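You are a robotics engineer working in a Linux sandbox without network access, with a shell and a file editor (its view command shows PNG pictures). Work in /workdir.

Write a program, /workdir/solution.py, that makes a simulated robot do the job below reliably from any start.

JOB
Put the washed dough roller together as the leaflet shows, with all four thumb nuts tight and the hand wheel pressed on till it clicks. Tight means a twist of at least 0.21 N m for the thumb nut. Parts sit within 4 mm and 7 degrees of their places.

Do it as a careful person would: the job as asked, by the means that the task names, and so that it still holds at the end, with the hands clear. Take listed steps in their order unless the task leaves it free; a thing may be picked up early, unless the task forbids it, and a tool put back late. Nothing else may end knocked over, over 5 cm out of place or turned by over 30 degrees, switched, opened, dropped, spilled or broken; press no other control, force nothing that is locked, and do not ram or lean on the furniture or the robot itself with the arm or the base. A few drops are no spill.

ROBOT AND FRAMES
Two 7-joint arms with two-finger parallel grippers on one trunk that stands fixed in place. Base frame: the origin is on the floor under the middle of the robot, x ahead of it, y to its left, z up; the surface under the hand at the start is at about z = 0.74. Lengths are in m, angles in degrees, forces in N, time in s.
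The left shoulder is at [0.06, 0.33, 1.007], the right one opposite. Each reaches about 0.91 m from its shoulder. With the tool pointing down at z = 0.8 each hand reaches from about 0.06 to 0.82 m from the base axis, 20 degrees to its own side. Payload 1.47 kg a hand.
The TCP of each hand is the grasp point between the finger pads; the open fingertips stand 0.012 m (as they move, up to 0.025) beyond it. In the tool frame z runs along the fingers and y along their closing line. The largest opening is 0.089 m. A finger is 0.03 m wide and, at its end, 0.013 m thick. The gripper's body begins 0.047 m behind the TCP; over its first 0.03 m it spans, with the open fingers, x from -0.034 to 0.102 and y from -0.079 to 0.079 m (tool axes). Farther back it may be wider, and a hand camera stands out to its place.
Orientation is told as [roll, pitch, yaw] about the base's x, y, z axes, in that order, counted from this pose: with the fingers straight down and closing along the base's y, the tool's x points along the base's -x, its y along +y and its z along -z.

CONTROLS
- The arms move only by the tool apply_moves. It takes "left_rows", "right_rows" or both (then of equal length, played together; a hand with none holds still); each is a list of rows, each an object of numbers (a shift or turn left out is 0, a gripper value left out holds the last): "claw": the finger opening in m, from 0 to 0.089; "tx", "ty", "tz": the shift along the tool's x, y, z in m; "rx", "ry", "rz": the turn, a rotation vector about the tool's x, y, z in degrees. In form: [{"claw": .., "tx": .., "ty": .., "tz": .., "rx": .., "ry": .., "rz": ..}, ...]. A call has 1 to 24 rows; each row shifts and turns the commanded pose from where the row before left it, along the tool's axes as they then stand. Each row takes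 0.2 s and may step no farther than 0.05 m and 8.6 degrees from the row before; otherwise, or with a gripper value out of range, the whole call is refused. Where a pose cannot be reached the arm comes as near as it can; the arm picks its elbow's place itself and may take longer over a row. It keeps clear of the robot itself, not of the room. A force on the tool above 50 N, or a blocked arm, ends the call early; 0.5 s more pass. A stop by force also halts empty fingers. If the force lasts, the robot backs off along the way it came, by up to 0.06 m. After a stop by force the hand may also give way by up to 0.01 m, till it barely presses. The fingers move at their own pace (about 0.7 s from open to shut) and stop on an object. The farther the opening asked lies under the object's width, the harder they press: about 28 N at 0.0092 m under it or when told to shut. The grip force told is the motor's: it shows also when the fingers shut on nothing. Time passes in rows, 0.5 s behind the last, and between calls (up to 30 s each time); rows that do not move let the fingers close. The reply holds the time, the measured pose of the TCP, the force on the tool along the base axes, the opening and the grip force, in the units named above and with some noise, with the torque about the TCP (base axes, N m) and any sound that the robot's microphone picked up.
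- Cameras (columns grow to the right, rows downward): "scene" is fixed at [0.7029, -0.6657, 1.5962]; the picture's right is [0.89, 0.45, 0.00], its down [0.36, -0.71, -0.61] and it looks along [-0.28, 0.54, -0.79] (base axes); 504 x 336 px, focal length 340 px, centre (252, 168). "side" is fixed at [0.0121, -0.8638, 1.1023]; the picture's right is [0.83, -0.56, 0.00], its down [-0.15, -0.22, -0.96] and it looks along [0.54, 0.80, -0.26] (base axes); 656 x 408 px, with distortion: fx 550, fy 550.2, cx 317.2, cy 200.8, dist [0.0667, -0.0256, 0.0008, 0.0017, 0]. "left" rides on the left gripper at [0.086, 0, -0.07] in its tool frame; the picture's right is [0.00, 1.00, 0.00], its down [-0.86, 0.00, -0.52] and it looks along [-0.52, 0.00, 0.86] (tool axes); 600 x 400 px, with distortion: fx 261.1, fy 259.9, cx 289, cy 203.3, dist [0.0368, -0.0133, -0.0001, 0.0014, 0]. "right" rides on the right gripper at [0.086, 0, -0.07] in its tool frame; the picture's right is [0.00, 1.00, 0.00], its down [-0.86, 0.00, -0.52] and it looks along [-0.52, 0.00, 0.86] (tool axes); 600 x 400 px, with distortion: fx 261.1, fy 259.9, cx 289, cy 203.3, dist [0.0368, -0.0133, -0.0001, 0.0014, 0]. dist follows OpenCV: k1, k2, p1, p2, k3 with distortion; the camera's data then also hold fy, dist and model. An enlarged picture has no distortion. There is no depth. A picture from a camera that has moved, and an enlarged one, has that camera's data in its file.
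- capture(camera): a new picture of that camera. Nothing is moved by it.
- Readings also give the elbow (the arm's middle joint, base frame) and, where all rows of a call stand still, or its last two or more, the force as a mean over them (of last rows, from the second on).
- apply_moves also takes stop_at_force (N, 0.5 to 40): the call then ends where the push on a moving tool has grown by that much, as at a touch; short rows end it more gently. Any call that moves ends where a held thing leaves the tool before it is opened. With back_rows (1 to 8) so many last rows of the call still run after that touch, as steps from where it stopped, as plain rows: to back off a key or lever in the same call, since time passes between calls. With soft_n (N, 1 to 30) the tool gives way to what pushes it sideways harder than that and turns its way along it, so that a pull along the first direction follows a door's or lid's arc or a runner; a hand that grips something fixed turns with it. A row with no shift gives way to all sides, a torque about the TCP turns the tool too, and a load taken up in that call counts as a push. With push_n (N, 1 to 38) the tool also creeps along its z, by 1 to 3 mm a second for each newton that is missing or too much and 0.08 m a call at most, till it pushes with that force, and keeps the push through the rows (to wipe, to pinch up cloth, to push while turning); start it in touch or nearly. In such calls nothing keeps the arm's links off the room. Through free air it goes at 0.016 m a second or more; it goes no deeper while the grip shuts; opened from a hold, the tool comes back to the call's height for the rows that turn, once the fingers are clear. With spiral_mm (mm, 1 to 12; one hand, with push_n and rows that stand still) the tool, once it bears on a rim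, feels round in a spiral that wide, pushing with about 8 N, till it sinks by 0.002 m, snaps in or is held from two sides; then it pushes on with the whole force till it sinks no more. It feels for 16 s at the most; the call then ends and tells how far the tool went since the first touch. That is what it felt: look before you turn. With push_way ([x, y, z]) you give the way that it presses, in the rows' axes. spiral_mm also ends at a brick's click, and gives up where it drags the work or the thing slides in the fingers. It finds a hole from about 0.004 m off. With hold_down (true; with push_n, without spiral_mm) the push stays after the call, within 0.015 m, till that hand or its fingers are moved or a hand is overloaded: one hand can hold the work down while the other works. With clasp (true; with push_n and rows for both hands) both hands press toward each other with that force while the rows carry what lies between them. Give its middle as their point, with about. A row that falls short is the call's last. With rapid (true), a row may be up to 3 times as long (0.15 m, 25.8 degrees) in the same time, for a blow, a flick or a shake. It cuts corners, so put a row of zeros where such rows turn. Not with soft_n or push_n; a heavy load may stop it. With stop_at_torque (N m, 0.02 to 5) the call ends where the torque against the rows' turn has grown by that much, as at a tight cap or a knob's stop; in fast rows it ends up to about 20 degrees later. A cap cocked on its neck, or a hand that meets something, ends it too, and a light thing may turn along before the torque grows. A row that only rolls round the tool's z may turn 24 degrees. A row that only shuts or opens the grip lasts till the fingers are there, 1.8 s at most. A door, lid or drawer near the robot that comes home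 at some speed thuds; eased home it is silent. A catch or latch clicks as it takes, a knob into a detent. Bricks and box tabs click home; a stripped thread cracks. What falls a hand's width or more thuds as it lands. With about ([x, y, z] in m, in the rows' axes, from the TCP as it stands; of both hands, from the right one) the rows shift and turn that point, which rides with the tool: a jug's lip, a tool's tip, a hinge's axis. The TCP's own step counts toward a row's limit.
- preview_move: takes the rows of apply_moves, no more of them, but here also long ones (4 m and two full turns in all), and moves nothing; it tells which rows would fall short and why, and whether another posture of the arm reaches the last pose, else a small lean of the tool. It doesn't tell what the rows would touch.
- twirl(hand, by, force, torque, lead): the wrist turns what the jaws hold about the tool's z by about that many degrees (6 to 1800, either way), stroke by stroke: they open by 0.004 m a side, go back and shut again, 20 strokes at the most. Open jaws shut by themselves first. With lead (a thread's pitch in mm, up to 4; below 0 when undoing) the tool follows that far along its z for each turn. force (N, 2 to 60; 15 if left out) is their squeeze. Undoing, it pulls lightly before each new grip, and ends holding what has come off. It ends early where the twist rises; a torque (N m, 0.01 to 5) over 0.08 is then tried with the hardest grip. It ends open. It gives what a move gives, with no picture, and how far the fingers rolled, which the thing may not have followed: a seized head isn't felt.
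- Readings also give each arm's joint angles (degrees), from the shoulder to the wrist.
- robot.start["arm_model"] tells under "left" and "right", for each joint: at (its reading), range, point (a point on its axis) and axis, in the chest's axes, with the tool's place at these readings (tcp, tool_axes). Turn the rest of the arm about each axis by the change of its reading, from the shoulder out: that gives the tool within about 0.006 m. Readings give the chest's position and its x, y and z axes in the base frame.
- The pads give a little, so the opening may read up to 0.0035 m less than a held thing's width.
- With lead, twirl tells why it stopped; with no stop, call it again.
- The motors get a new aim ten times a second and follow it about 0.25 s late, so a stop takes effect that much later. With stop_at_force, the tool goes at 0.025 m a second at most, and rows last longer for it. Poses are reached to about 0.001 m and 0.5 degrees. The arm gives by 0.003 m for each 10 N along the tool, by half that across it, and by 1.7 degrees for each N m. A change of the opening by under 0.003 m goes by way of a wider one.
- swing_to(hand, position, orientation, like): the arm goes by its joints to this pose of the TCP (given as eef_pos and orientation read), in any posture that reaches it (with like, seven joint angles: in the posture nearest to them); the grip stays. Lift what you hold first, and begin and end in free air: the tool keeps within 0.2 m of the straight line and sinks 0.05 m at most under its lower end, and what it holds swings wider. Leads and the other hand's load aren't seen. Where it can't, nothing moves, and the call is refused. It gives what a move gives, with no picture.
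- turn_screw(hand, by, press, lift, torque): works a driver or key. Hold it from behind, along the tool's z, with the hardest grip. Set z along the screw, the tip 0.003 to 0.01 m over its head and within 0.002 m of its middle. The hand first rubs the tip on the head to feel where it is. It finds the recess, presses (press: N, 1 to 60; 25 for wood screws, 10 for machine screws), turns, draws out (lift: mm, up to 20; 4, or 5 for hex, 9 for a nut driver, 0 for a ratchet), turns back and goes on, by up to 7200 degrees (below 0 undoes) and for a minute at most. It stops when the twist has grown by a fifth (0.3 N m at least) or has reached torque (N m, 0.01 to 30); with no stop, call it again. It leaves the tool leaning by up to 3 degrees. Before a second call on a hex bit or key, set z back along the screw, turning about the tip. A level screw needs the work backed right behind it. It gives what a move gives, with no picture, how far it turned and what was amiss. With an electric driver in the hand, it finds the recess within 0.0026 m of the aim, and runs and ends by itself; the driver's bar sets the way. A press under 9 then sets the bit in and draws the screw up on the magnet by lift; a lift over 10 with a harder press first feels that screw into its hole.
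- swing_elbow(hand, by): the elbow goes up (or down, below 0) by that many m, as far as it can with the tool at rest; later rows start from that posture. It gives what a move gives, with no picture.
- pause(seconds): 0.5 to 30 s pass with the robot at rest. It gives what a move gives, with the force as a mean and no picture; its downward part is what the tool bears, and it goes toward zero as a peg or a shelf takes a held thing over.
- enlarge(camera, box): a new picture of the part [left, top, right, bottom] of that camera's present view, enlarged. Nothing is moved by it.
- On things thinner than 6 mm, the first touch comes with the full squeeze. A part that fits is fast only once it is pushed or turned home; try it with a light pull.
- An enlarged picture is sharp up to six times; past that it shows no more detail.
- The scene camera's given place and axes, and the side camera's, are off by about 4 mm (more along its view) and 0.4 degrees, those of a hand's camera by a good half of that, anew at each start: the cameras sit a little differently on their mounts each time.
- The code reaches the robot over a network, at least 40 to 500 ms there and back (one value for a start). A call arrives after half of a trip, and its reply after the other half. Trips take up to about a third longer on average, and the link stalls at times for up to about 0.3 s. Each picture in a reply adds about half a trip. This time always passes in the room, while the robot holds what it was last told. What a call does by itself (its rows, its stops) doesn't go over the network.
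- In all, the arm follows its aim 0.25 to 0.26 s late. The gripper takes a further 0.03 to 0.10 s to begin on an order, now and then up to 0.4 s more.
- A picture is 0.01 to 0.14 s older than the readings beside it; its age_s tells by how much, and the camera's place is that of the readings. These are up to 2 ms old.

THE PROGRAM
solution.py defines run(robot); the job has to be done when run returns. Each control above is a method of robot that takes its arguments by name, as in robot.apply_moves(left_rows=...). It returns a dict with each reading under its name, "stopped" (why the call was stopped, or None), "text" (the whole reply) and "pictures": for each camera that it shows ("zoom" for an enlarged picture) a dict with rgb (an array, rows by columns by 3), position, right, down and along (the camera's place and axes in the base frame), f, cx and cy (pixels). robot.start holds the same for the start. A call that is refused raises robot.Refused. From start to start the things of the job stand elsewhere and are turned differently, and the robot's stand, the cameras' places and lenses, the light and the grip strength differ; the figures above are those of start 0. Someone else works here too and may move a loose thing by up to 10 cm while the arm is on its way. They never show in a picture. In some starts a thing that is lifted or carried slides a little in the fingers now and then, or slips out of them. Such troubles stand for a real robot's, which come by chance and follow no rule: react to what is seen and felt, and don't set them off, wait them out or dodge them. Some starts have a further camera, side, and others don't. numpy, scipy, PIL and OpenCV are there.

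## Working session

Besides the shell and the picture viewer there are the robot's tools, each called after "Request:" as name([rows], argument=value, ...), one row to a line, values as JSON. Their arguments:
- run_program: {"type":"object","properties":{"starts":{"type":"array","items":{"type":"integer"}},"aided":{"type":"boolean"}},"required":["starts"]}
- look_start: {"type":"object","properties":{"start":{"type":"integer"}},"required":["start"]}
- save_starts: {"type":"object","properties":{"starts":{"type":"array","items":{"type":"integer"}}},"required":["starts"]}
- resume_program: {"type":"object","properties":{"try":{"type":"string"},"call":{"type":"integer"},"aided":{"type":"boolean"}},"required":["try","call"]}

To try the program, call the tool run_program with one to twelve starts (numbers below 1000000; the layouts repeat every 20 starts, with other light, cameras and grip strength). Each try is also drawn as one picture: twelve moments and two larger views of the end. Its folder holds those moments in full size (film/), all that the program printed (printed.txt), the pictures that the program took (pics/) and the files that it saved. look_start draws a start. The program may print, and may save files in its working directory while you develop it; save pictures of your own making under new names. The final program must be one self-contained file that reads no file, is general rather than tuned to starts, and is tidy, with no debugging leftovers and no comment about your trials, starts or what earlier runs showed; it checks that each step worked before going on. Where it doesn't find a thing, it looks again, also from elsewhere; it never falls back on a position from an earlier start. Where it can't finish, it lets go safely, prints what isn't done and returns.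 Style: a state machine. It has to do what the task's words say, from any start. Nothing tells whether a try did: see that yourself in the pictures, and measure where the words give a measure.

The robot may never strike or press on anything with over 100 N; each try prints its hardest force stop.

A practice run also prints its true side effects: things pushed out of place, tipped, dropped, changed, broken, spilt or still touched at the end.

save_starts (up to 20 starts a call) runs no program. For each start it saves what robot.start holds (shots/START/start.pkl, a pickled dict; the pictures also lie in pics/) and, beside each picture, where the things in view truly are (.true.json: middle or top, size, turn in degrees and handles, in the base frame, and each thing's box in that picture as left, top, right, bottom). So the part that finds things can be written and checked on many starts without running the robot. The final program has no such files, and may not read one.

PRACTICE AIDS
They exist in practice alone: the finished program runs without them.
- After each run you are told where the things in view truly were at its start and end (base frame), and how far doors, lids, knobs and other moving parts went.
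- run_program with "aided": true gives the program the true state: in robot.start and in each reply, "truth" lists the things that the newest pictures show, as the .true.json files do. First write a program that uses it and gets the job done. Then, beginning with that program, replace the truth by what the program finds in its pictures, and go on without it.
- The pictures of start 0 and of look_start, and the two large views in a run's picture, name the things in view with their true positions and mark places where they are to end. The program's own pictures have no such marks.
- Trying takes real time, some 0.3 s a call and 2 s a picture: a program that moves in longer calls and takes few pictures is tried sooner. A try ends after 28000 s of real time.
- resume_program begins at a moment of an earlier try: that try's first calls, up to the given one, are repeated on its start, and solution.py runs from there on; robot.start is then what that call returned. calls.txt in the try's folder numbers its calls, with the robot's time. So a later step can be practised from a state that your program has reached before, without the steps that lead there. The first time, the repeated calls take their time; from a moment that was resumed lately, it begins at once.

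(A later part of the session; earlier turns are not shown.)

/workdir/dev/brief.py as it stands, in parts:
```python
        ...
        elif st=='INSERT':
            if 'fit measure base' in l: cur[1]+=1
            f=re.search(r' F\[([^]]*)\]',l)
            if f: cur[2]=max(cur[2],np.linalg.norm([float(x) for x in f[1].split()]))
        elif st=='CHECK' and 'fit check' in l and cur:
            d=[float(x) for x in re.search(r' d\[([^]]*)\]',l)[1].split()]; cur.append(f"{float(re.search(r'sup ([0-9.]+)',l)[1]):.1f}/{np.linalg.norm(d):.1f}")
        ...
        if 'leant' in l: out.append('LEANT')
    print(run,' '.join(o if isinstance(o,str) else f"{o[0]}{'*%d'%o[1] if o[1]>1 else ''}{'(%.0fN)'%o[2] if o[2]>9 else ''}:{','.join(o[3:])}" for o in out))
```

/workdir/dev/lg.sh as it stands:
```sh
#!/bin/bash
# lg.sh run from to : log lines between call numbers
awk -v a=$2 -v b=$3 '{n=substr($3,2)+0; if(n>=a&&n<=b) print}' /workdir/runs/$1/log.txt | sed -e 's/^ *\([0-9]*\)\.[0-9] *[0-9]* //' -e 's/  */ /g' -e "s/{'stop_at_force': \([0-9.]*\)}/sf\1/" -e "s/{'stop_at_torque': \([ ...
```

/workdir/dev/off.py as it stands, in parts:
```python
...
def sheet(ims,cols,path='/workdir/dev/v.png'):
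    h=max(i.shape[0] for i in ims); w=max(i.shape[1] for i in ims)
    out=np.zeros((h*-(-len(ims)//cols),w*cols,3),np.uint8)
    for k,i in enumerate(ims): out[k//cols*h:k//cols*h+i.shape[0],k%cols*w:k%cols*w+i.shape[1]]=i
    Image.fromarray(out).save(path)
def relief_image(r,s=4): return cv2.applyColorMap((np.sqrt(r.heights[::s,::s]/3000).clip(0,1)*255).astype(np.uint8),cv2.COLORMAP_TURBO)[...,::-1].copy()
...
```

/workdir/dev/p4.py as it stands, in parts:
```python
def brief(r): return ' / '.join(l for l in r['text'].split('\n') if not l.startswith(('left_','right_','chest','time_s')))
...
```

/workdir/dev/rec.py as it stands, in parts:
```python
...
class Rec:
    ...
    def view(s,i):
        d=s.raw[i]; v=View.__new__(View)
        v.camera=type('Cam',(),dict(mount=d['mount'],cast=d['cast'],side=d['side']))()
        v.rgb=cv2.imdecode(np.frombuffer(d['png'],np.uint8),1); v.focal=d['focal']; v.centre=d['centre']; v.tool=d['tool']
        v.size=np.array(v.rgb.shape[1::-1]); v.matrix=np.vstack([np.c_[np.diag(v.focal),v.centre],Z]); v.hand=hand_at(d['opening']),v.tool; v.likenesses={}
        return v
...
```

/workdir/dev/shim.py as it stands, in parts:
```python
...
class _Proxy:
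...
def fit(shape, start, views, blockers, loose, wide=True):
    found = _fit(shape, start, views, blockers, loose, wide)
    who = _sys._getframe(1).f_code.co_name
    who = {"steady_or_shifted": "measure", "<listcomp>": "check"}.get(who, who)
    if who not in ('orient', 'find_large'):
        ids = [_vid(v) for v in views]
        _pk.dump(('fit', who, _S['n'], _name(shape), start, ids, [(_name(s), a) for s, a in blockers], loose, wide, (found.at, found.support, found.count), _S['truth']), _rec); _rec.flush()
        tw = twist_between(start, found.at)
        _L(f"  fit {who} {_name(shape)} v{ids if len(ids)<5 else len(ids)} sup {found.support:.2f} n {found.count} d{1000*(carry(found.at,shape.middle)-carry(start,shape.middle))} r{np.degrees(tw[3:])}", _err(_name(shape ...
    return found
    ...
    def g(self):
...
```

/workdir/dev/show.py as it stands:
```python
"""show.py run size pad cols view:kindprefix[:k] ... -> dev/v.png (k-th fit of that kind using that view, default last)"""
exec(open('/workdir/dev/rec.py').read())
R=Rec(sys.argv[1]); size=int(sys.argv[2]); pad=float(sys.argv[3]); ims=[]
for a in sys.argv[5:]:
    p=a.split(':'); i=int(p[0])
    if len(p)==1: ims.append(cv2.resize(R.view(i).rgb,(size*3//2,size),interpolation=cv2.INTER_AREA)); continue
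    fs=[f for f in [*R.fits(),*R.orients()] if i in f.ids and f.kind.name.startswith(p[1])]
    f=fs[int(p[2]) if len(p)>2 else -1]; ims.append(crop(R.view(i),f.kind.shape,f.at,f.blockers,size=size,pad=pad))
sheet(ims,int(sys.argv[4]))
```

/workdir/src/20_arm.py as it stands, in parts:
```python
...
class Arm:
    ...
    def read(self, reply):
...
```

Request:
run_program(starts=[25,26,27,28,29,31])

```text
start 25: the program ran to its end; ended at 1315 s after 570 calls; force stops 0; side effects: none; picture: runs/021_start25/film.png
truly, at the start (base frame, m): roller base middle [0.548, 0.062, 0.821], turned 11.0 degrees; steel roller middle [0.431, 0.35, 0.769], turned -180.0 degrees; wooden roller middle [0.506, 0.36, 0.769], turned -180.0 degrees; side frame middle [0.61, -0.14, 0.81], turned -90.0 degrees; gap block middle [0.396, -0.035, 0.756], turned 92.0 degrees; top block middle [0.697, -0.248, 0.754], turned 97.0 degrees; top bar middle [0.665, 0.435, 0.761], turned -180.0 degrees; feed table middle [0.805, 0.417, 0.753], turned -56.0 degrees; side frame middle [0.61, -0.21, 0.81], turned -90.0 degrees; gap block middle [0.505, -0.394, 0.757], turned 169.0 degrees; top block middle [0.678, -0.316, 0.762], turned -49.0 degrees; top bar middle [0.665, 0.285, 0.761], turned -180.0 degrees; feed table middle [0.585, 0.279, 0.762], turned -90.0 degrees; hand wheel middle [0.611, -0.312, 0.775], turned 178.0 degrees; thumb nut middle [0.705, -0.002, 0.747], turned 6.0 degrees; thumb nut middle [0.586, -0.394, 0.747], turned 25.0 degrees
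truly, at the end (base frame, m): roller base middle [0.548, 0.062, 0.821], turned 11.0 degrees; steel roller middle [0.54, 0.06, 0.794], turned 101.0 degrees; wooden roller middle [0.55, 0.062, 0.841], turned 101.0 degrees; side frame middle [0.465, 0.045, 0.815], turned 11.0 degrees; gap block middle [0.633, 0.079, 0.818], turned 11.0 degrees; top block middle [0.465, 0.046, 0.862], turned -169.0 degrees; top bar middle [0.631, 0.078, 0.882], turned 11.0 degrees; feed table middle [0.558, 0.009, 0.817], turned 11.0 degrees; side frame middle [0.632, 0.078, 0.815], turned -169.0 degrees; gap block middle [0.465, 0.046, 0.818], turned -169.0 degrees; top block middle [0.633, 0.078, 0.862], turned -169.0 degrees; top bar middle [0.465, 0.045, 0.882], turned -169.0 degrees; feed table middle [0.538, 0.114, 0.817], turned -169.0 degrees; hand wheel middle [0.427, 0.038, 0.794], turned -68.0 degrees; thumb nut middle [0.472, 0.01, 0.894], turned -69.0 degrees; thumb nut middle [0.638, 0.043, 0.894], turned -57.0 degrees
The dough roller is put together.
sim 1315 s, real 2053 s, cpu 110 s, 570 calls, 222 MB

start 26: the program ran to its end; ended at 1487 s after 618 calls; force stops 0; side effects: none; picture: runs/021_start26/film.png
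truly, at the start (base frame, m): roller base middle [0.387, 0.075, 0.821], turned 28.0 degrees; steel roller middle [0.334, 0.368, 0.769], turned -176.0 degrees; wooden roller middle [0.408, 0.384, 0.769], turned -176.0 degrees; side frame middle [0.51, -0.14, 0.81], turned -90.0 degrees; gap block middle [0.565, 0.088, 0.756], turned 43.0 degrees; top block middle [0.532, -0.391, 0.754], turned -174.0 degrees; top bar middle [0.561, 0.471, 0.761], turned -176.0 degrees; feed table middle [0.481, 0.471, 0.762], turned -86.0 degrees; side frame middle [0.51, -0.21, 0.81], turned -90.0 degrees; gap block middle [0.358, -0.184, 0.765], turned 16.0 degrees; top block middle [0.311, -0.309, 0.762], turned 158.0 degrees; top bar middle [0.573, 0.322, 0.761], turned -176.0 degrees; feed table middle [0.493, 0.309, 0.762], turned -86.0 degrees; hand wheel middle [0.511, -0.312, 0.775], turned 178.0 degrees; thumb nut middle [0.595, -0.042, 0.747], turned -27.0 degrees; thumb nut middle [0.64, -0.248, 0.747], turned 135.0 degrees
truly, at the end (base frame, m): roller base middle [0.387, 0.075, 0.821], turned 28.0 degrees; steel roller middle [0.38, 0.07, 0.794], turned 118.0 degrees; wooden roller middle [0.389, 0.075, 0.841], turned 118.0 degrees; side frame middle [0.312, 0.034, 0.815], turned -152.0 degrees; gap block middle [0.313, 0.034, 0.818], turned 28.0 degrees; top block middle [0.313, 0.034, 0.862], turned 28.0 degrees; top bar middle [0.461, 0.115, 0.882], turned 28.0 degrees; feed table middle [0.414, 0.028, 0.817], turned -152.0 degrees; side frame middle [0.462, 0.115, 0.815], turned 28.0 degrees; gap block middle [0.463, 0.116, 0.818], turned 28.0 degrees; top block middle [0.463, 0.115, 0.862], turned -151.0 degrees; top bar middle [0.312, 0.034, 0.882],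 turned -152.0 degrees; feed table middle [0.361, 0.122, 0.817], turned -151.0 degrees; hand wheel middle [0.279, 0.016, 0.794], turned 117.0 degrees; thumb nut middle [0.479, 0.084, 0.894], turned -36.0 degrees; thumb nut middle [0.295, 0.066, 0.894], turned 136.0 degrees
Trouble in trying to bring it before its seat: it is not clear how the feed table lies in the fingers
Trouble in trying to take the part: the fingers met something on their way to the thumb nut
The dough roller is put together.
sim 1487 s, real 2305 s, cpu 119 s, 618 calls, 255 MB

start 27: the program ran to its end; ended at 1232 s after 584 calls; force stops 0; side effects: none; picture: runs/021_start27/film.png
truly, at the start (base frame, m): roller base middle [0.463, 0.06, 0.821], turned -89.0 degrees; steel roller middle [0.381, 0.35, 0.769], turned -180.0 degrees; wooden roller middle [0.456, 0.36, 0.769], turned -180.0 degrees; side frame middle [0.56, -0.14, 0.81], turned -90.0 degrees; gap block middle [0.582, -0.027, 0.756], turned -46.0 degrees; top block middle [0.457, -0.137, 0.762], turned 142.0 degrees; top bar middle [0.615, 0.435, 0.761], turned -180.0 degrees; feed table middle [0.535, 0.441, 0.762], turned -90.0 degrees; side frame middle [0.56, -0.21, 0.81], turned -90.0 degrees; gap block middle [0.605, 0.048, 0.756], turned 87.0 degrees; top block middle [0.398, -0.419, 0.753], turned -38.0 degrees; top bar middle [0.615, 0.285, 0.761], turned -180.0 degrees; feed table middle [0.345, 0.142, 0.758], turned 91.0 degrees; hand wheel middle [0.561, -0.312, 0.775], turned 178.0 degrees; thumb nut middle [0.325, -0.168, 0.747], turned -64.0 degrees; thumb nut middle [0.345, -0.04, 0.747], turned 34.0 degrees
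truly, at the end (base frame, m): roller base middle [0.463, 0.06, 0.821], turned -89.0 degrees; steel roller middle [0.464, 0.051, 0.794], turned -180.0 degrees; wooden roller middle [0.463, 0.061, 0.841], turned 1.0 degrees; side frame middle [0.465, -0.025, 0.815], turned -89.0 degrees; gap block middle [0.464, -0.024, 0.818], turned -89.0 degrees; top block middle [0.462, 0.146, 0.862], turned -89.0 degrees; top bar middle [0.462, 0.144, 0.882], turned 91.0 degrees; feed table middle [0.518, 0.061, 0.817], turned -89.0 degrees; side frame middle [0.462, 0.145, 0.815], turned -89.0 degrees; gap block middle [0.462, 0.146, 0.818], turned 91.0 degrees; top block middle [0.464, -0.025, 0.862], turned -89.0 degrees; top bar middle [0.465, -0.025, 0.882], turned -89.0 degrees; feed table middle [0.41, 0.059, 0.817], turned 90.0 degrees; hand wheel middle [0.464, -0.064, 0.794], turned -180.0 degrees; thumb nut middle [0.498, 0.145, 0.894], turned -111.0 degrees; thumb nut middle [0.428, -0.026, 0.894], turned 107.0 degrees
Trouble in trying to bring it before its seat: the feed table has left the fingers
Trouble in trying to bring it before its seat: the feed table has left the fingers
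The dough roller is put together.
sim 1232 s, real 1954 s, cpu 119 s, 584 calls, 252 MB

start 28: the program ran to its end; ended at 1213 s after 583 calls; force stops 0; side effects: none; picture: runs/021_start28/film.png
truly, at the start (base frame, m): roller base middle [0.469, 0.095, 0.821], turned -131.0 degrees; steel roller middle [0.331, 0.4, 0.769], turned -180.0 degrees; wooden roller middle [0.406, 0.41, 0.769], turned -180.0 degrees; side frame middle [0.51, -0.09, 0.81], turned -90.0 degrees; gap block middle [0.28, -0.221, 0.757], turned -100.0 degrees; top block middle [0.625, -0.129, 0.753], turned -168.0 degrees; top bar middle [0.565, 0.485, 0.761], turned -180.0 degrees; feed table middle [0.485, 0.491, 0.762], turned -90.0 degrees; side frame middle [0.51, -0.16, 0.81], turned -90.0 degrees; gap block middle [0.396, -0.208, 0.765], turned 104.0 degrees; top block middle [0.544, -0.198, 0.762], turned -87.0 degrees; top bar middle [0.565, 0.335, 0.761], turned -180.0 degrees; feed table middle [0.485, 0.329, 0.762], turned -90.0 degrees; hand wheel middle [0.511, -0.262, 0.775], turned 178.0 degrees; thumb nut middle [0.674, -0.141, 0.747], turned 90.0 degrees; thumb nut middle [0.299, -0.039, 0.747], turned -5.0 degrees
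truly, at the end (base frame, m): roller base middle [0.469, 0.095, 0.821], turned -131.0 degrees; steel roller middle [0.463, 0.087, 0.794], turned 139.0 degrees; wooden roller middle [0.471, 0.096, 0.841], turned 139.0 degrees; side frame middle [0.414, 0.031, 0.815], turned -131.0 degrees; gap block middle [0.525, 0.16, 0.818], turned -131.0 degrees; top block middle [0.413, 0.031, 0.862], turned -131.0 degrees; top bar middle [0.565, 0.485, 0.761], turned -180.0 degrees; feed table middle [0.43, 0.131, 0.817], turned -131.0 degrees; side frame middle [0.525, 0.159, 0.815], turned -131.0 degrees; gap block middle [0.413, 0.031, 0.818], turned 49.0 degrees; top block middle [0.544, -0.198, 0.762], turned -87.0 degrees; top bar middle [0.565, 0.335, 0.761], turned -180.0 degrees; feed table middle [0.51, 0.061, 0.817], turned -132.0 degrees; hand wheel middle [0.511, -0.262, 0.775], turned 178.0 degrees; thumb nut middle [0.674, -0.141, 0.747], turned 90.0 degrees; thumb nut middle [0.299, -0.039, 0.747], turned -5.0 degrees
Trouble in trying to take the part: the fingers did not close on the gap block as they should
Trouble in trying to choose the hand, the grip and the seat: there is no way to bring the top block to its seat
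Trouble in trying to choose the hand, the grip and the seat: there is no way to bring the top block to its seat
Trouble in trying to choose the hand, the grip and the seat: there is no way to bring the top block to its seat
Trouble in trying to choose the hand, the grip and the seat: there is no way to bring the top block to its seat
Trouble in trying to choose the hand, the grip and the seat: there is no way to bring the top block to its seat
Trouble in trying to choose the hand, the grip and the seat: there is no way to bring the top block to its seat
Trouble in trying to choose the hand, the grip and the seat: there is no way to bring the top block to its seat
Trouble in trying to choose the hand, the grip and the seat: there is no way to bring the top block to its seat
Trouble in trying to choose the hand, the grip and the seat: there is no way to bring the top block to its seat
Not done: 1 x top block
Not done: 2 x top bar
Not done: 4 x thumb nut
Not done: 1 x hand wheel
sim 1213 s, real 1721 s, cpu 295 s, 583 calls, 259 MB

start 29: the program ran to its end; ended at 1389 s after 656 calls; force stops 0; side effects: none; picture: runs/021_start29/film.png
truly, at the start (base frame, m): roller base middle [0.414, 0.099, 0.821], turned 90.0 degrees; steel roller middle [0.333, 0.408, 0.769], turned 174.0 degrees; wooden roller middle [0.409, 0.41, 0.769], turned 174.0 degrees; side frame middle [0.51, -0.09, 0.81], turned -90.0 degrees; gap block middle [0.311, -0.298, 0.765], turned 165.0 degrees; top block middle [0.389, -0.173, 0.762], turned -25.0 degrees; top bar middle [0.576, 0.468, 0.761], turned 174.0 degrees; feed table middle [0.497, 0.482, 0.762], turned -96.0 degrees; side frame middle [0.51, -0.16, 0.81], turned -90.0 degrees; gap block middle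 [0.367, -0.293, 0.765], turned 130.0 degrees; top block middle [0.293, -0.371, 0.753], turned 70.0 degrees; top bar middle [0.559, 0.318, 0.761], turned 174.0 degrees; feed table middle [0.575, 0.103, 0.753], turned 112.0 degrees; hand wheel middle [0.511, -0.262, 0.775], turned 178.0 degrees; thumb nut middle [0.425, -0.362, 0.747], turned 71.0 degrees; thumb nut middle [0.659, -0.122, 0.747], turned 149.0 degrees
truly, at the end (base frame, m): roller base middle [0.414, 0.099, 0.821], turned 90.0 degrees; steel roller middle [0.414, 0.09, 0.794], turned -180.0 degrees; wooden roller middle [0.413, 0.1, 0.841], turned 0.0 degrees; side frame middle [0.414, 0.184, 0.815], turned -90.0 degrees; gap block middle [0.413, 0.185, 0.818], turned 90.0 degrees; top block middle [0.414, 0.015, 0.862], turned -90.0 degrees; top bar middle [0.414, 0.184, 0.882], turned 90.0 degrees; feed table middle [0.468, 0.099, 0.817], turned -90.0 degrees; side frame middle [0.414, 0.015, 0.815], turned -90.0 degrees; gap block middle [0.414, 0.015, 0.818], turned 90.0 degrees; top block middle [0.414, 0.185, 0.862], turned 90.0 degrees; top bar middle [0.415, 0.014, 0.882], turned 90.0 degrees; feed table middle [0.36, 0.1, 0.817], turned 90.0 degrees; hand wheel middle [0.414, -0.024, 0.794], turned 1.0 degrees; thumb nut middle [0.45, 0.014, 0.894], turned 148.0 degrees; thumb nut middle [0.378, 0.014, 0.894], turned 87.0 degrees
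Trouble in trying to take the part: the fingers did not close on the gap block as they should
Trouble in trying to take the part: the fingers met something on their way to the top block
Trouble in trying to take the part: the fingers met something on their way to the top block
The dough roller is put together.
sim 1389 s, real 2203 s, cpu 154 s, 656 calls, 252 MB

start 31: the program ran to its end; ended at 1177 s after 512 calls; force stops 0; side effects: none; picture: runs/021_start31/film.png
truly, at the start (base frame, m): roller base middle [0.508, -0.039, 0.821], turned -174.0 degrees; steel roller middle [0.381, 0.3, 0.769], turned -180.0 degrees; wooden roller middle [0.456, 0.31, 0.769], turned -180.0 degrees; side frame middle [0.555, -0.177, 0.81], turned -91.0 degrees; gap block middle [0.523, -0.462, 0.756], turned -42.0 degrees; top block middle [0.587, -0.424, 0.758], turned -140.0 degrees; top bar middle [0.615, 0.385, 0.761], turned -180.0 degrees; feed table middle [0.712, 0.39, 0.753], turned 79.0 degrees; side frame middle [0.554, -0.247, 0.81], turned -91.0 degrees; gap block middle [0.363, -0.461, 0.756], turned 109.0 degrees; top block middle [0.665, -0.29, 0.753], turned -169.0 degrees; top bar middle [0.615, 0.235, 0.761], turned -180.0 degrees; feed table middle [0.535, 0.229, 0.762], turned -90.0 degrees; hand wheel middle [0.552, -0.349, 0.775], turned 177.0 degrees; thumb nut middle [0.449, -0.221, 0.756], turned 102.0 degrees; thumb nut middle [0.388, -0.159, 0.756], turned 6.0 degrees
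truly, at the end (base frame, m): roller base middle [0.508, -0.039, 0.821], turned -174.0 degrees; steel roller middle [0.498, -0.039, 0.794], turned 96.0 degrees; wooden roller middle [0.508, -0.037, 0.841], turned -84.0 degrees; side frame middle [0.422, -0.047, 0.815], turned 6.0 degrees; gap block middle [0.593, -0.029, 0.818], turned 6.0 degrees; top block middle [0.423, -0.048, 0.862], turned 6.0 degrees; top bar middle [0.423, -0.049, 0.882], turned 6.0 degrees; feed table middle [0.502, 0.014, 0.817], turned 6.0 degrees; side frame middle [0.592, -0.029, 0.815], turned 6.0 degrees; gap block middle [0.423, -0.047, 0.818], turned -174.0 degrees; top block middle [0.592, -0.029, 0.862], turned 6.0 degrees; top bar middle [0.592, -0.03, 0.882], turned -174.0 degrees; feed table middle [0.514, -0.093, 0.817], turned -174.0 degrees; hand wheel middle [0.384, -0.051, 0.794], turned -84.0 degrees; thumb nut middle [0.419, -0.012, 0.894], turned 80.0 degrees; thumb nut middle [0.596, -0.065, 0.894], turned -127.0 degrees
The dough roller is put together.
sim 1177 s, real 1894 s, cpu 93 s, 512 calls, 224 MB
```

```bash
cd /workdir; python3 dev/brief.py 021_start25 021_start26 021_start27 021_start28 021_start29 021_start31 | cut -c1-900; grep -n "orient top block" runs/021_start28/log.txt | cut -c1-150
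```

```text
021_start25 sfe: sfe: srr: gbk: gbk: fte: fte: wrr: tbk: down tbk: tbr: tbr*3: tnt*3: tnt: tnt: tnt: hwl:
021_start26 sfe: sfe: srr: gbk: gbk: !#160:carry ('it is not clear how feed table lies in fingers') down S fte: fte: wrr: tbk: tbk: tbr: tbr: tnt: tnt: !#458:pick ('fingers met something on their way to thumb nut') S tnt: tnt: hwl:
021_start27 sfe: sfe: srr: gbk: gbk: fte: !#166:carry Dropped('feed table has left fingers') S THUD !#200:carry Dropped('feed table has left fingers') S fte: wrr: tbk: tbk: tbr: tbr: tnt: tnt: tnt: tnt: hwl:
021_start28 sfe*3(11N): sfe*3: srr: gbk: down !#186:pick ('fingers did not close on gap block as they should') S REF gbk: fte: fte*3: wrr: down tbk: !#360:plan ('there is no way to bring top block to its seat') S !#389:plan ('there is no way to bring top block to its seat') S !#417:plan ('there is no way to bring top block to its seat') S !#444:plan ('there is no way to bring top block to its seat') S !#471:plan ('there is no way to bring top block to its seat') S !#499:plan ('there is no way to bring top block to its seat') S !#526:plan ('there is no way to bring top block to its seat') S !#553:plan ('there is no way to bring top block to its seat') S !#581:plan ('there is no way to bring top block to its seat')
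021_start29 sfe: sfe: srr: !#102:pick ('fingers did not close on gap block as they should') S gbk: gbk: fte: fte: wrr: tbk: !#275:pick ('fingers met something on their way to top block') S !#314:pick ('fingers met something on their way to top block') S down tbk: tbr: tbr: tnt: tnt*3: tnt*3: tnt: hwl:
021_start31 sfe: sfe: srr: gbk: gbk: fte: fte: wrr: tbk: tbk: tbr: tbr: tnt*3: tnt: tnt: tnt: hwl:
439:  613.9   882 #312   orient top block v[67, 68] sup 0.61 n 282 d[-0.8  0.4  0.9] z[ 0.   0.1 10. ]  0.9s
464:  659.1   943 #333   orient top block v[70, 71] sup 0.65 n 270 d[-0.3 -1.2  0.3] z[-0.2 -0.1 10. ]  0.8s
501:  705.5  1008 #360   orient top block v[76, 77] sup 0.67 n 254 d[-0.9 -2.9  0.5] z[ 0.1  0.2 10. ]  0.9s
526:  768.8  1097 #389   orient top block v[88, 89] sup 0.74 n 253 d[-0.4 -1.5  0.8] z[-0.3  0.4 10. ]  0.9s
550:  835.6  1194 #417   orient top block v[100, 101] sup 0.71 n 271 d[-0.4  0.9 -0.1] z[-0.2  0.1 10. ]  0.8s
573:  899.9  1284 #444   orient top block v[112, 113] sup 0.74 n 369 d[-0.7 -1.8  0.1] z[-0.2  0.  10. ]  0.9s
596:  959.0  1366 #471   orient top block v[124, 125] sup 0.76 n 254 d[-0.6 -1.2  1. ] z[-0.2  0.4 10. ]  0.8s
620: 1021.8  1452 #499   orient top block v[136, 137] sup 0.72 n 368 d[-0.2 -1.3  0.3] z[-0.2  0.  10. ]  0.8s
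643: 1076.5  1528 #526   orient top block v[148, 149] sup 0.59 n 273 d[-0.1 -3.7 -0.9] z[-0.4  0.2 10. ]  0.5s
666: 1132.2  1605 #553   orient top block v[160, 161] sup 0.71 n 365 d[-0.6 -1.9 -2.1] z[-0.1  0.  10. ]  0.7s
690: 1197.3  1699 #581   orient top block v[172, 173] sup 0.73 n 369 d[-0.4 -1.1  0.2] z[-0.1  0.  10. ]  0.8s
```

```bash
cd /workdir && python3 - <<'E'
s=open('dev/shim.py').read()
s=s.replace('''    who = {"steady_or_shifted": "measure", "<listcomp>": "check"}.get(who, who)
''','''    if who == "steady_or_shifted":
        who = "measure" if _sys._getframe(2).f_code.co_name == "measure" else "check"
''').replace("if who not in ('orient', 'find_large'):","if who not in ('orient', 'find_large', 'calibrate'):")
open('dev/shim.py','w').write(s)
s=open('dev/brief.py').read()
s=s.replace("cur[1]+=1","cur[1]+=.5").replace("'*%d'","'*%.0f'").replace("'fit check' in l and cur","('fit check' in l or 'fit measure' in l) and cur")
s=s.replace("{','.join(o[3:])}","{','.join(o[3:5] if len(o)<6 else o[3:5]+['+%d'%(len(o)-5)])}")
open('dev/brief.py','w').write(s)
E
python3 dev/show.py 021_start28 480 2 2 76:top 77:top 88:top 113:top
```

```text
(no output)
```

View /workdir/dev/v.png

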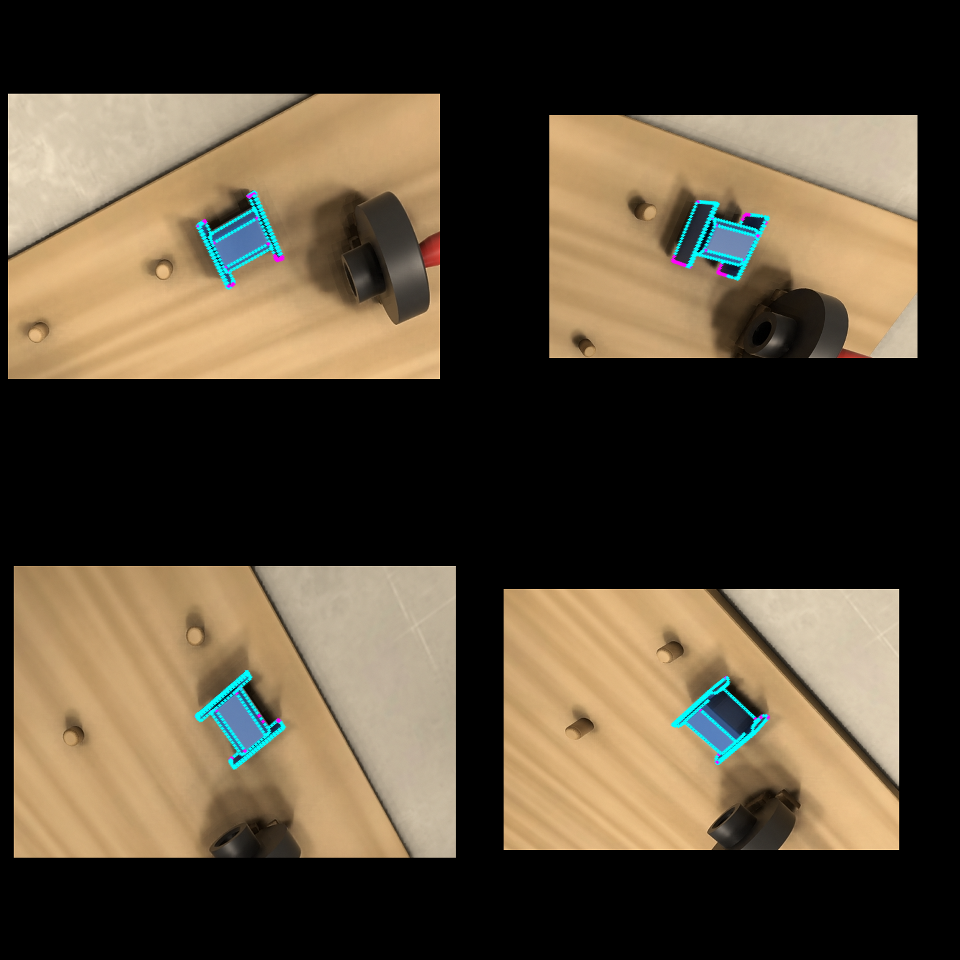

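```bash
cd /workdir && W=170 dev/lg.sh 021_start29 92 103; echo; W=170 dev/lg.sh 021_start29 266 276;  W=170 dev/lg.sh 021_start29 303 315; W=170 dev/lg.sh 021_start29 340 345
```

```text
#93 r swing p[293. -173.1 953.9] o(0.2 0.1 -173. ) F[-0.4 -1.2 0.3] w28.4 
#94 orient gap block v[24, 25] sup 0.74 n 288 d[0.8 -0.1 0.5] z[-0. -0.1 10. ] 1.0s
#94 PLAN gap block
#95 plan right cost 2.9 grip p[0. 0. 23.8] z[0. 0. -1.] w0.028 open 0.046 pick 0.0 goal [85. 0. 78.] 2.0s
#95 PICK gap block
#96 r swing p[366.6 -293.2 844.2] o(-0.2 0.4 -140.3) F[-0.3 -1.1 -1. ] w28.4 
#97 r 1r p[366.7 -293.1 844.4] o(-0.1 0.4 -140.3) F[0.1 -0.1 -0.1] w45.7 
#98 fit pick gap block v[26, 24, 25] sup 0.67 n 421 d[-0. -0.1 -0. ] r[-0.2 0.1 -0. ] 
#98 fit pick gap block v[26] sup 0.54 n 133 d[-0.2 -0.3 -0.3] r[-0.4 0.3 0.1] 
#99 r 8r sf5 p[367. -293.2 796.6] o(0.4 0.3 -140.3) F[0.1 0.2 -0. ] w45.7 
#100 r 5r sf5 p[367.7 -292.6 789.2] o(0.4 0.3 -140.3) F[0.2 -0.1 -0.3] w45.7 
#101 r 1r p[367.5 -292.1 789.2] o(0. 0.4 -140.6) F[0.1 -0.1 -0.1] w0.0 
#102 r 1r p[367.4 -292.2 789.2] o(0. 0.4 -140.6) F[-0.2 -0. 0.1] w46.1 
#102 TROUBLE pick Trouble('the fingers did not close on the gap block as they should')
#102 RECOVER gap block
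#103 r 18r p[367.7 -290.6 1010.8] o(0. 0.4 -140.6) F[0. -0.1 0.1] w46.1 
#103 SURVEY gap block

#266 fit measure top block v[65, 66] sup 0.67 n 244 d[0.4 -0.4 1.3] r[0.7 -0.3 -0.1] 
#266 fit measure top block v[65, 66] sup 0.69 n 244 d[0.6 -0.3 1.4] r[1.5 -1.5 0.1] 
#266 CHOOSE top block
#267 r swing p[248.8 -397. 971.3] o(0.1 0.2 -149.3) F[0.5 -0.8 -0.3] w36.6 
#269 r swing p[218.1 -484.6 942.6] o(-0.3 0.2 170.8) F[0.3 -0.2 -0.3] w36.6 
#270 orient top block v[67, 68] sup 0.70 n 286 d[-3.8 -2.7 0.3] z[-0.1 0.3 10. ] 0.8s
#270 PLAN top block
#271 plan right cost 1.6 grip p[0. 0. 26.8] z[0. 0. -1.] w0.028 open 0.046 pick 0.1 goal [-85. 0. 122.6] 0.3s
#271 PICK top block
#272 r swing p[293.1 -370.5 841.5] o(0.7 -1.3 160.8) F[0.1 -0.5 1. ] w36.6 
#273 r 3r p[293.2 -371.8 835. ] o(0.2 -1.6 160.8) F[-0.1 -0.1 -0. ] w45.7 
#274 fit pick top block v[69, 67, 68] sup 0.65 n 411 d[0. 0.2 -0.1] r[0.6 -0.4 0. ] 
#274 fit pick top block v[69] sup 0.62 n 125 d[-0. 0.2 -0.1] r[-0.4 -1.6 0.1] 
#275 r 8r sf5 p[293.9 -370.4 808.4] o(0.1 -1.5 160.4) F[-1.3 0.6 3.2] w45.7 STOP
#275 TROUBLE pick Trouble('the fingers met something on their way to the top block')
#275 RECOVER top block
#276 r 16r p[294.8 -370.1 1009. ] o(0. -1.5 160.5) F[0. -0.1 0.1] w45.7 
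#276 SURVEY top block
#303 r swing p[219.6 -483.5 941.5] o(-0.3 -0.1 170.9) F[0.2 0.6 0. ] w88.6 
#304 orient top block v[80, 81] sup 0.68 n 286 d[-3.8 -4.4 -0.1] z[-0.1 0.2 10. ] 0.8s
#304 PLAN top block
#305 r swing p[240.7 -500.3 1079.8] o(0.1 0. 170.6) F[-0.5 -0.3 -0.1] w88.6 
#306 preview left hand would fall short: row 4, 5 (row 4: the arm would meet the other arm; short by 0.061 m and 0.0 degrees; another posture of the arm reaches the last 
#307 preview left hand would fall short: row 4 (row 4: the arm would meet the other arm; short by 0.061 m and 0.0 degrees; no clear posture reaches the last pose from her
#308 preview left hand would fall short: row 3, 4, 5, 6 (row 3: the arm would meet the other arm; short by 0.136 m and 29.0 degrees; another posture of the arm reaches th
#309 preview left hand would fall short: row 3, 4 (row 3: the arm would meet the other arm; short by 0.136 m and 29.0 degrees; no clear posture reaches the last pose from
#310 plan right cost 7.6 grip p[0. 9.2 25.2] z[0. -0.3 -0.9] w0.028 open 0.046 pick 2.6 goal [-85. 0. 122.6] 3.5s
#310 PICK top block
#311 r swing p[301.9 -373.3 843.9] o(0.6 -21.4 160.4) F[-0.3 0. -1.1] w88.6 
#312 r 3r p[301.9 -373.6 832.5] o(0.6 -21.3 160.4) F[0.3 0. -0.3] w46.3 
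#313 fit pick top block v[82, 80, 81] sup 0.64 n 513 d[0. 0. 0.] r[0.3 -0.3 0. ] 
#313 fit pick top block v[82] sup 0.61 n 227 d[-0.3 0.1 -0.3] r[-0. -0.7 0.2] 
#314 r 8r sf5 p[302.4 -374.7 811.8] o(0.4 -21.6 160.5) F[0.1 -0.3 1.5] w46.3 STOP
#314 TROUBLE pick Trouble('the fingers met something on their way to the top block')
#314 RECOVER top block
#315 r 16r p[302. -374.3 1009.4] o(0.2 -21.4 160.5) F[-0.1 0.1 0.2] w46.3 
#315 SURVEY top block
#340 r swing p[222.2 -483.9 942.2] o(-0.3 0.1 171.3) F[0.2 0.3 0.1] w88.4 
#341 orient top block v[92, 93] sup 0.69 n 286 d[-6. -4.7 0.9] z[-0. 0.3 10. ] 0.9s
#341 PLAN top block
#342 plan right cost 5.7 grip p[0. 0. 21.8] z[0. 0. -1.] w0.028 open 0.046 pick 0.2 goal ('RELAY', array([400., -125., 762.])) 16.7s
#342 PICK top block
#343 r swing p[294.7 -371.4 830.3] o(-1.7 -0.5 -109.1) F[1.2 -0.5 0.3] w88.4 
#344 r 1r p[295. -372.1 830.5] o(-1.7 -0.4 -109.3) F[0.1 0.2 -0.1] w46.1 
#345 fit pick top block v[94, 92, 93] sup 0.66 n 412 d[0.1 0.1 -0.4] r[0.1 -0.5 -0.1] 
#345 fit pick top block v[94] sup 0.65 n 126 d[0.2 0.1 -0.3] r[-1.2 -0.4 -0.1] 
```

```bash
cd /workdir && cat > /tmp/t.py <<'E'
exec(open('/workdir/dev/rec.py').read())
R=Rec('021_start29'); g=[e for e in R.events if e[0]=='ground']
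h=cv2.imdecode(np.frombuffer(g[1][1],np.uint8),-1).view(np.int16); r=types.SimpleNamespace(heights=h)
im=relief_image(r,3); im=np.rot90(im)[:, ::-1]
sheet([R.view(69).rgb,R.view(82).rgb,R.view(67).rgb,im.copy()],2)
E
python3 /tmp/t.py; grep "scene \[" runs/021_start29/log.txt | cut -c1-700 | head -3
```

```text
   38.1   106 #20   scene [('base', [414, 99, 746]), ('side frame', [510, -90, 811]), ('side frame', [510, -160, 811]), ('steel roller', [333, 407, 769]), ('feed table', [574, 103, 753]), ('feed table', [497, 482, 762]), ('wooden roller', [409, 409, 769]), ('top bar', [576, 468, 761]), ('top bar', [559, 318, 761]), ('hand wheel', [512, -251, 775]), ('thumb nut', [659, -121, 747]), ('thumb nut', [308, -243, 756]), ('thumb nut', [606, -7, 747]), ('thumb nut', [426, -357, 747]), ('gap block', [366, -293, 765]), ('gap block', [310, -299, 765]), ('top block', [388, -173, 762]), ('top block', [292, -371, 753])] front 0.2505
  273.5   401 #126   scene [('base', [414, 99, 746]), ('feed table', [575, 103, 754]), ('feed table', [496, 483, 762]), ('wooden roller', [409, 410, 768]), ('top bar', [559, 318, 761]), ('top bar', [575, 467, 761]), ('hand wheel', [512, -249, 775]), ('thumb nut', [661, -119, 747]), ('thumb nut', [310, -243, 756]), ('thumb nut', [608, -7, 747]), ('thumb nut', [426, -357, 747]), ('gap block', [418, -275, 765]), ('gap block', [310, -299, 765]), ('top block', [388, -173, 762]), ('top block', [296, -369, 753])] front 0.2505
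  603.4   838 #299   scene [('base', [414, 99, 746]), ('top bar', [559, 318, 762]), ('top bar', [575, 468, 761]), ('hand wheel', [514, -249, 775]), ('thumb nut', [659, -121, 747]), ('thumb nut', [608, -9, 747]), ('thumb nut', [308, -243, 756]), ('thumb nut', [426, -359, 747]), ('top block', [296, -367, 753])] front 0.2505
```

View /workdir/dev/v.png

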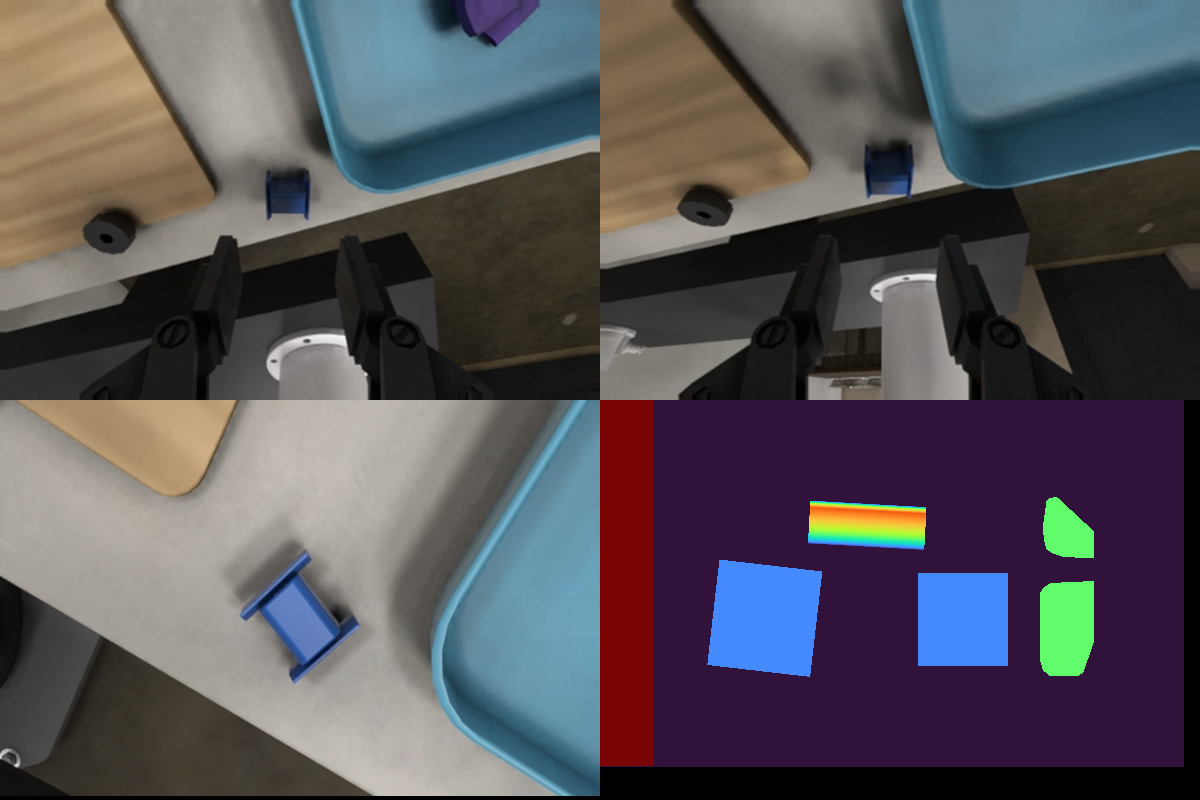

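```bash
cd /workdir && W=170 dev/lg.sh 021_start27 155 168; echo; W=170 dev/lg.sh 021_start27 189 202; echo; W=170 dev/lg.sh 021_start27 222 236;
```

```text
#156 l swing p[272.7 88.5 1005.9] o(-0.2 0. 102.1) F[-0.6 -0.9 -0.5] w14.8 
#157 fit measure feed table v[39, 40] sup 0.80 n 368 d[0.6 -0.2 0.5] r[0. 0.1 -0.3] 
#157 fit measure feed table v[39, 40] sup 0.81 n 368 d[0.7 -0.2 0.5] r[0. 0.2 -0.4] 
#157 CHOOSE feed table
#157 PLAN feed table
#158 plan left cost 1.7 grip p[63. -22.4 37.4] z[0. 0.2 -1. ] w0.006 open 0.024 pick 0.3 goal [0. 54. 64.5] 0.4s
#158 PICK feed table
#159 l swing p[556.7 504.9 841.1] o(-0.1 -10.4 -180. ) F[-0.2 0.1 0.1] w14.8 
#160 l 1r p[557.3 503.2 841.5] o(0. -10.5 -179.9) F[-0. -0.1 0. ] w23.8 
#161 fit pick feed table v[41] sup 0.61 n 134 d[-0.1 0.1 -0.2] r[-0.2 -0.3 -0.1] 
#161 fit pick feed table v[41] sup 0.61 n 134 d[-0. -0. -0.] r[-0. -0. 0.] 
#162 l 8r sf5 p[557.1 504.4 794.8] o(-0.1 -10.1 -179.8) F[0.2 0. 0. ] w23.8 
#163 l 6r sf5 p[557.3 504.5 786.3] o(-0.1 -10.1 -179.8) F[0. 0.1 -0.2] w23.8 
#164 l 1r p[558. 504.7 786.7] o(0. -10.4 -179.9) F[-0.1 -0.1 0.2] w5.9 
#165 l 6r p[557.6 504.8 810.9] o(-0.1 -10.4 -179.8) F[0.1 -0.1 -0.7] w5.9 
#165 CARRY feed table
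#166 l 7r p[557.9 503.5 960.1] o(0. -10.4 -179.9) F[-1. -0.6 2.1] w0.0 stopped in row 7 (left hand): the held thing left the tool
#166 TROUBLE carry Dropped('the feed table has left the fingers')
#166 RECOVER feed table
#167 l 6r p[557.6 503.4 1009.8] o(-0.1 -10. -179.8) F[-0.3 0.3 0.2] w0.0 
#167 SURVEY feed table
#168 l swing p[608.4 351.5 1047.8] o(0.2 -7.9 79.8) F[-0.7 0.5 -0.8] w0.0 

#189 r swing p[602.3 -10.9 1042.6] o(0.1 -12. -49.9) F[0.5 0.7 0.2] w88.6 
#190 fit find_base base v10 sup 0.50 n 762 d[0.1 0. -0. ] r[0. 0. 0.1] 
#190 scene [('base', [463, 60, 746]), ('feed table', [551, 468, 762]), ('wooden roller', [456, 360, 768]), ('top bar', [615, 285, 761]), ('top bar', [615, 435, 760]), ('h
#190 CHOOSE feed table
#190 PLAN feed table
#191 r swing p[240.1 -499.8 1079.9] o(0.2 -0.1 -163.4) F[0.7 0.5 -0.7] w88.6 
#192 plan left cost 1.7 grip p[63. -22.4 37.4] z[0. 0.2 -1. ] w0.006 open 0.024 pick 0.3 goal [0. 54. 64.5] 0.6s
#192 PICK feed table
#193 l swing p[567.5 531.4 841.4] o(-0.5 -9.7 -174.8) F[0.3 0.4 -0.3] w88.4 
#194 l 1r p[567.3 531.6 841.7] o(-0.5 -9.6 -174.8) F[-0.1 0.2 -0.1] w24.1 
#195 fit pick feed table v[52] sup 0.59 n 135 d[-0.2 -0.4 0.3] r[-0.2 -0. -0.1] 
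#195 fit pick feed table v[52] sup 0.59 n 135 d[0. 0. 0.] r[-0. -0. 0.] 
#196 l 8r sf5 p[566.5 531.1 794.4] o(0. -9.5 -174.3) F[0. 0.1 -0.2] w24.1 
#197 l 6r sf5 p[567. 532.2 787.5] o(0.1 -10. -174.8) F[0.1 -0.3 0.1] w24.1 
#198 l 1r p[566.9 532.6 787.5] o(-0.3 -10. -174.8) F[0.2 0.1 -0.2] w6.0 
#199 l 6r p[567.1 533. 813.3] o(-0.3 -10. -174.8) F[0.1 0.3 -0.5] w6.0 
#199 CARRY feed table
#200 l 7r p[568. 531.8 958. ] o(-0.2 -10. -174.8) F[-0.2 0.2 0.6] w0.0 heard: thud KEY heard
#200 TROUBLE carry Dropped('the feed table has left the fingers')
#200 RECOVER feed table
#201 l 6r p[567.5 531.7 957.3] o(-0.2 -10.1 -174.8) F[0.1 0.2 -0.7] w0.0 stopped in row 1 (left hand): the held thing left the tool
#201 SURVEY feed table
#202 l swing p[444.9 474.6 1054.3] o(0.2 0.1 99.9) F[-0.1 -0.2 -0.6] w0.0 

#222 r swing p[481.6 -62. 1055.1] o(0. 5. -60.) F[0.9 0.1 -0.2] w88.6 
#223 fit find_base base v10 sup 0.52 n 772 d[0.1 -0.2 0. ] r[0. 0. -0.1] 
#223 scene [('base', [464, 60, 746]), ('feed table', [551, 468, 762]), ('wooden roller', [456, 360, 768]), ('top bar', [615, 435, 760]), ('top bar', [615, 285, 761]), ('h
#223 CHOOSE feed table
#223 PLAN feed table
#224 r swing p[240.7 -500.1 1080.2] o(-0.2 0.2 -163.2) F[0. 0. -0.7] w88.6 
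#225 plan left cost 1.7 grip p[63. -22.4 37.4] z[0. 0.2 -1. ] w0.006 open 0.024 pick 0.3 goal [0. 54. 64.5] 0.5s
#225 PICK feed table
#226 l swing p[567.3 531.3 842.1] o(-0.1 -9.6 -175. ) F[-0.3 -0.1 0.8] w89.1 
#227 l 1r p[567.7 531.8 842.1] o(-0.1 -9.8 -174.9) F[0.2 -0. -0.3] w24.4 
#228 fit pick feed table v[63] sup 0.58 n 134 d[-0.3 0.1 -0.3] r[-0.1 -0.1 -0.1] 
#228 fit pick feed table v[63] sup 0.58 n 134 d[-0. -0. -0.] r[-0. -0. 0.] 
#229 l 8r sf5 p[566.8 533. 795.3] o(-0.1 -9.8 -174.9) F[0.2 0.1 -0.4] w24.4 
#230 l 6r sf5 p[566.7 531.6 786.9] o(-0.2 -9.3 -175.3) F[-0. -0.2 -0.3] w24.4 
#231 l 1r p[566.8 531.6 787. ] o(-0.2 -9.4 -175.3) F[-0.1 0.1 0.2] w5.9 
#232 l 6r p[567.4 531. 811.6] o(-0.3 -9.6 -175.3) F[0.1 -0. -0.5] w5.9 
#232 CARRY feed table
#233 l 7r p[567. 531.2 961.7] o(-0.3 -9.6 -175.3) F[0.1 -0.2 -0.5] w5.9 
#234 l swing p[539.5 124.4 961.2] o(0.1 -10. -179.3) F[-1.5 0.6 -1.2] w5.9 
#235 fit measure feed table v[64] sup 0.71 n 116 d[-0.5 -0.1 -0.5] r[0.2 0.8 -0.2] 
#235 fit measure feed table v[64] sup 0.72 n 116 d[-0.5 -0.2 -0.4] r[0.3 0.9 -0.4] 
#235 fit measure base v[64] sup 0.43 n 93 d[-0.5 -0. 0. ] r[0. 0. 0.1] 
#235 fit measure base v[64] sup 0.42 n 93 d[-1.7 -0.3 -0. ] r[0. 0. 0.1] 
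#235 INSERT feed table
#236 l 14r sf5 p[537.1 122. 854.8] o(0.1 -9.2 -179.3) F[-0. 0. -1.] w5.9 
```

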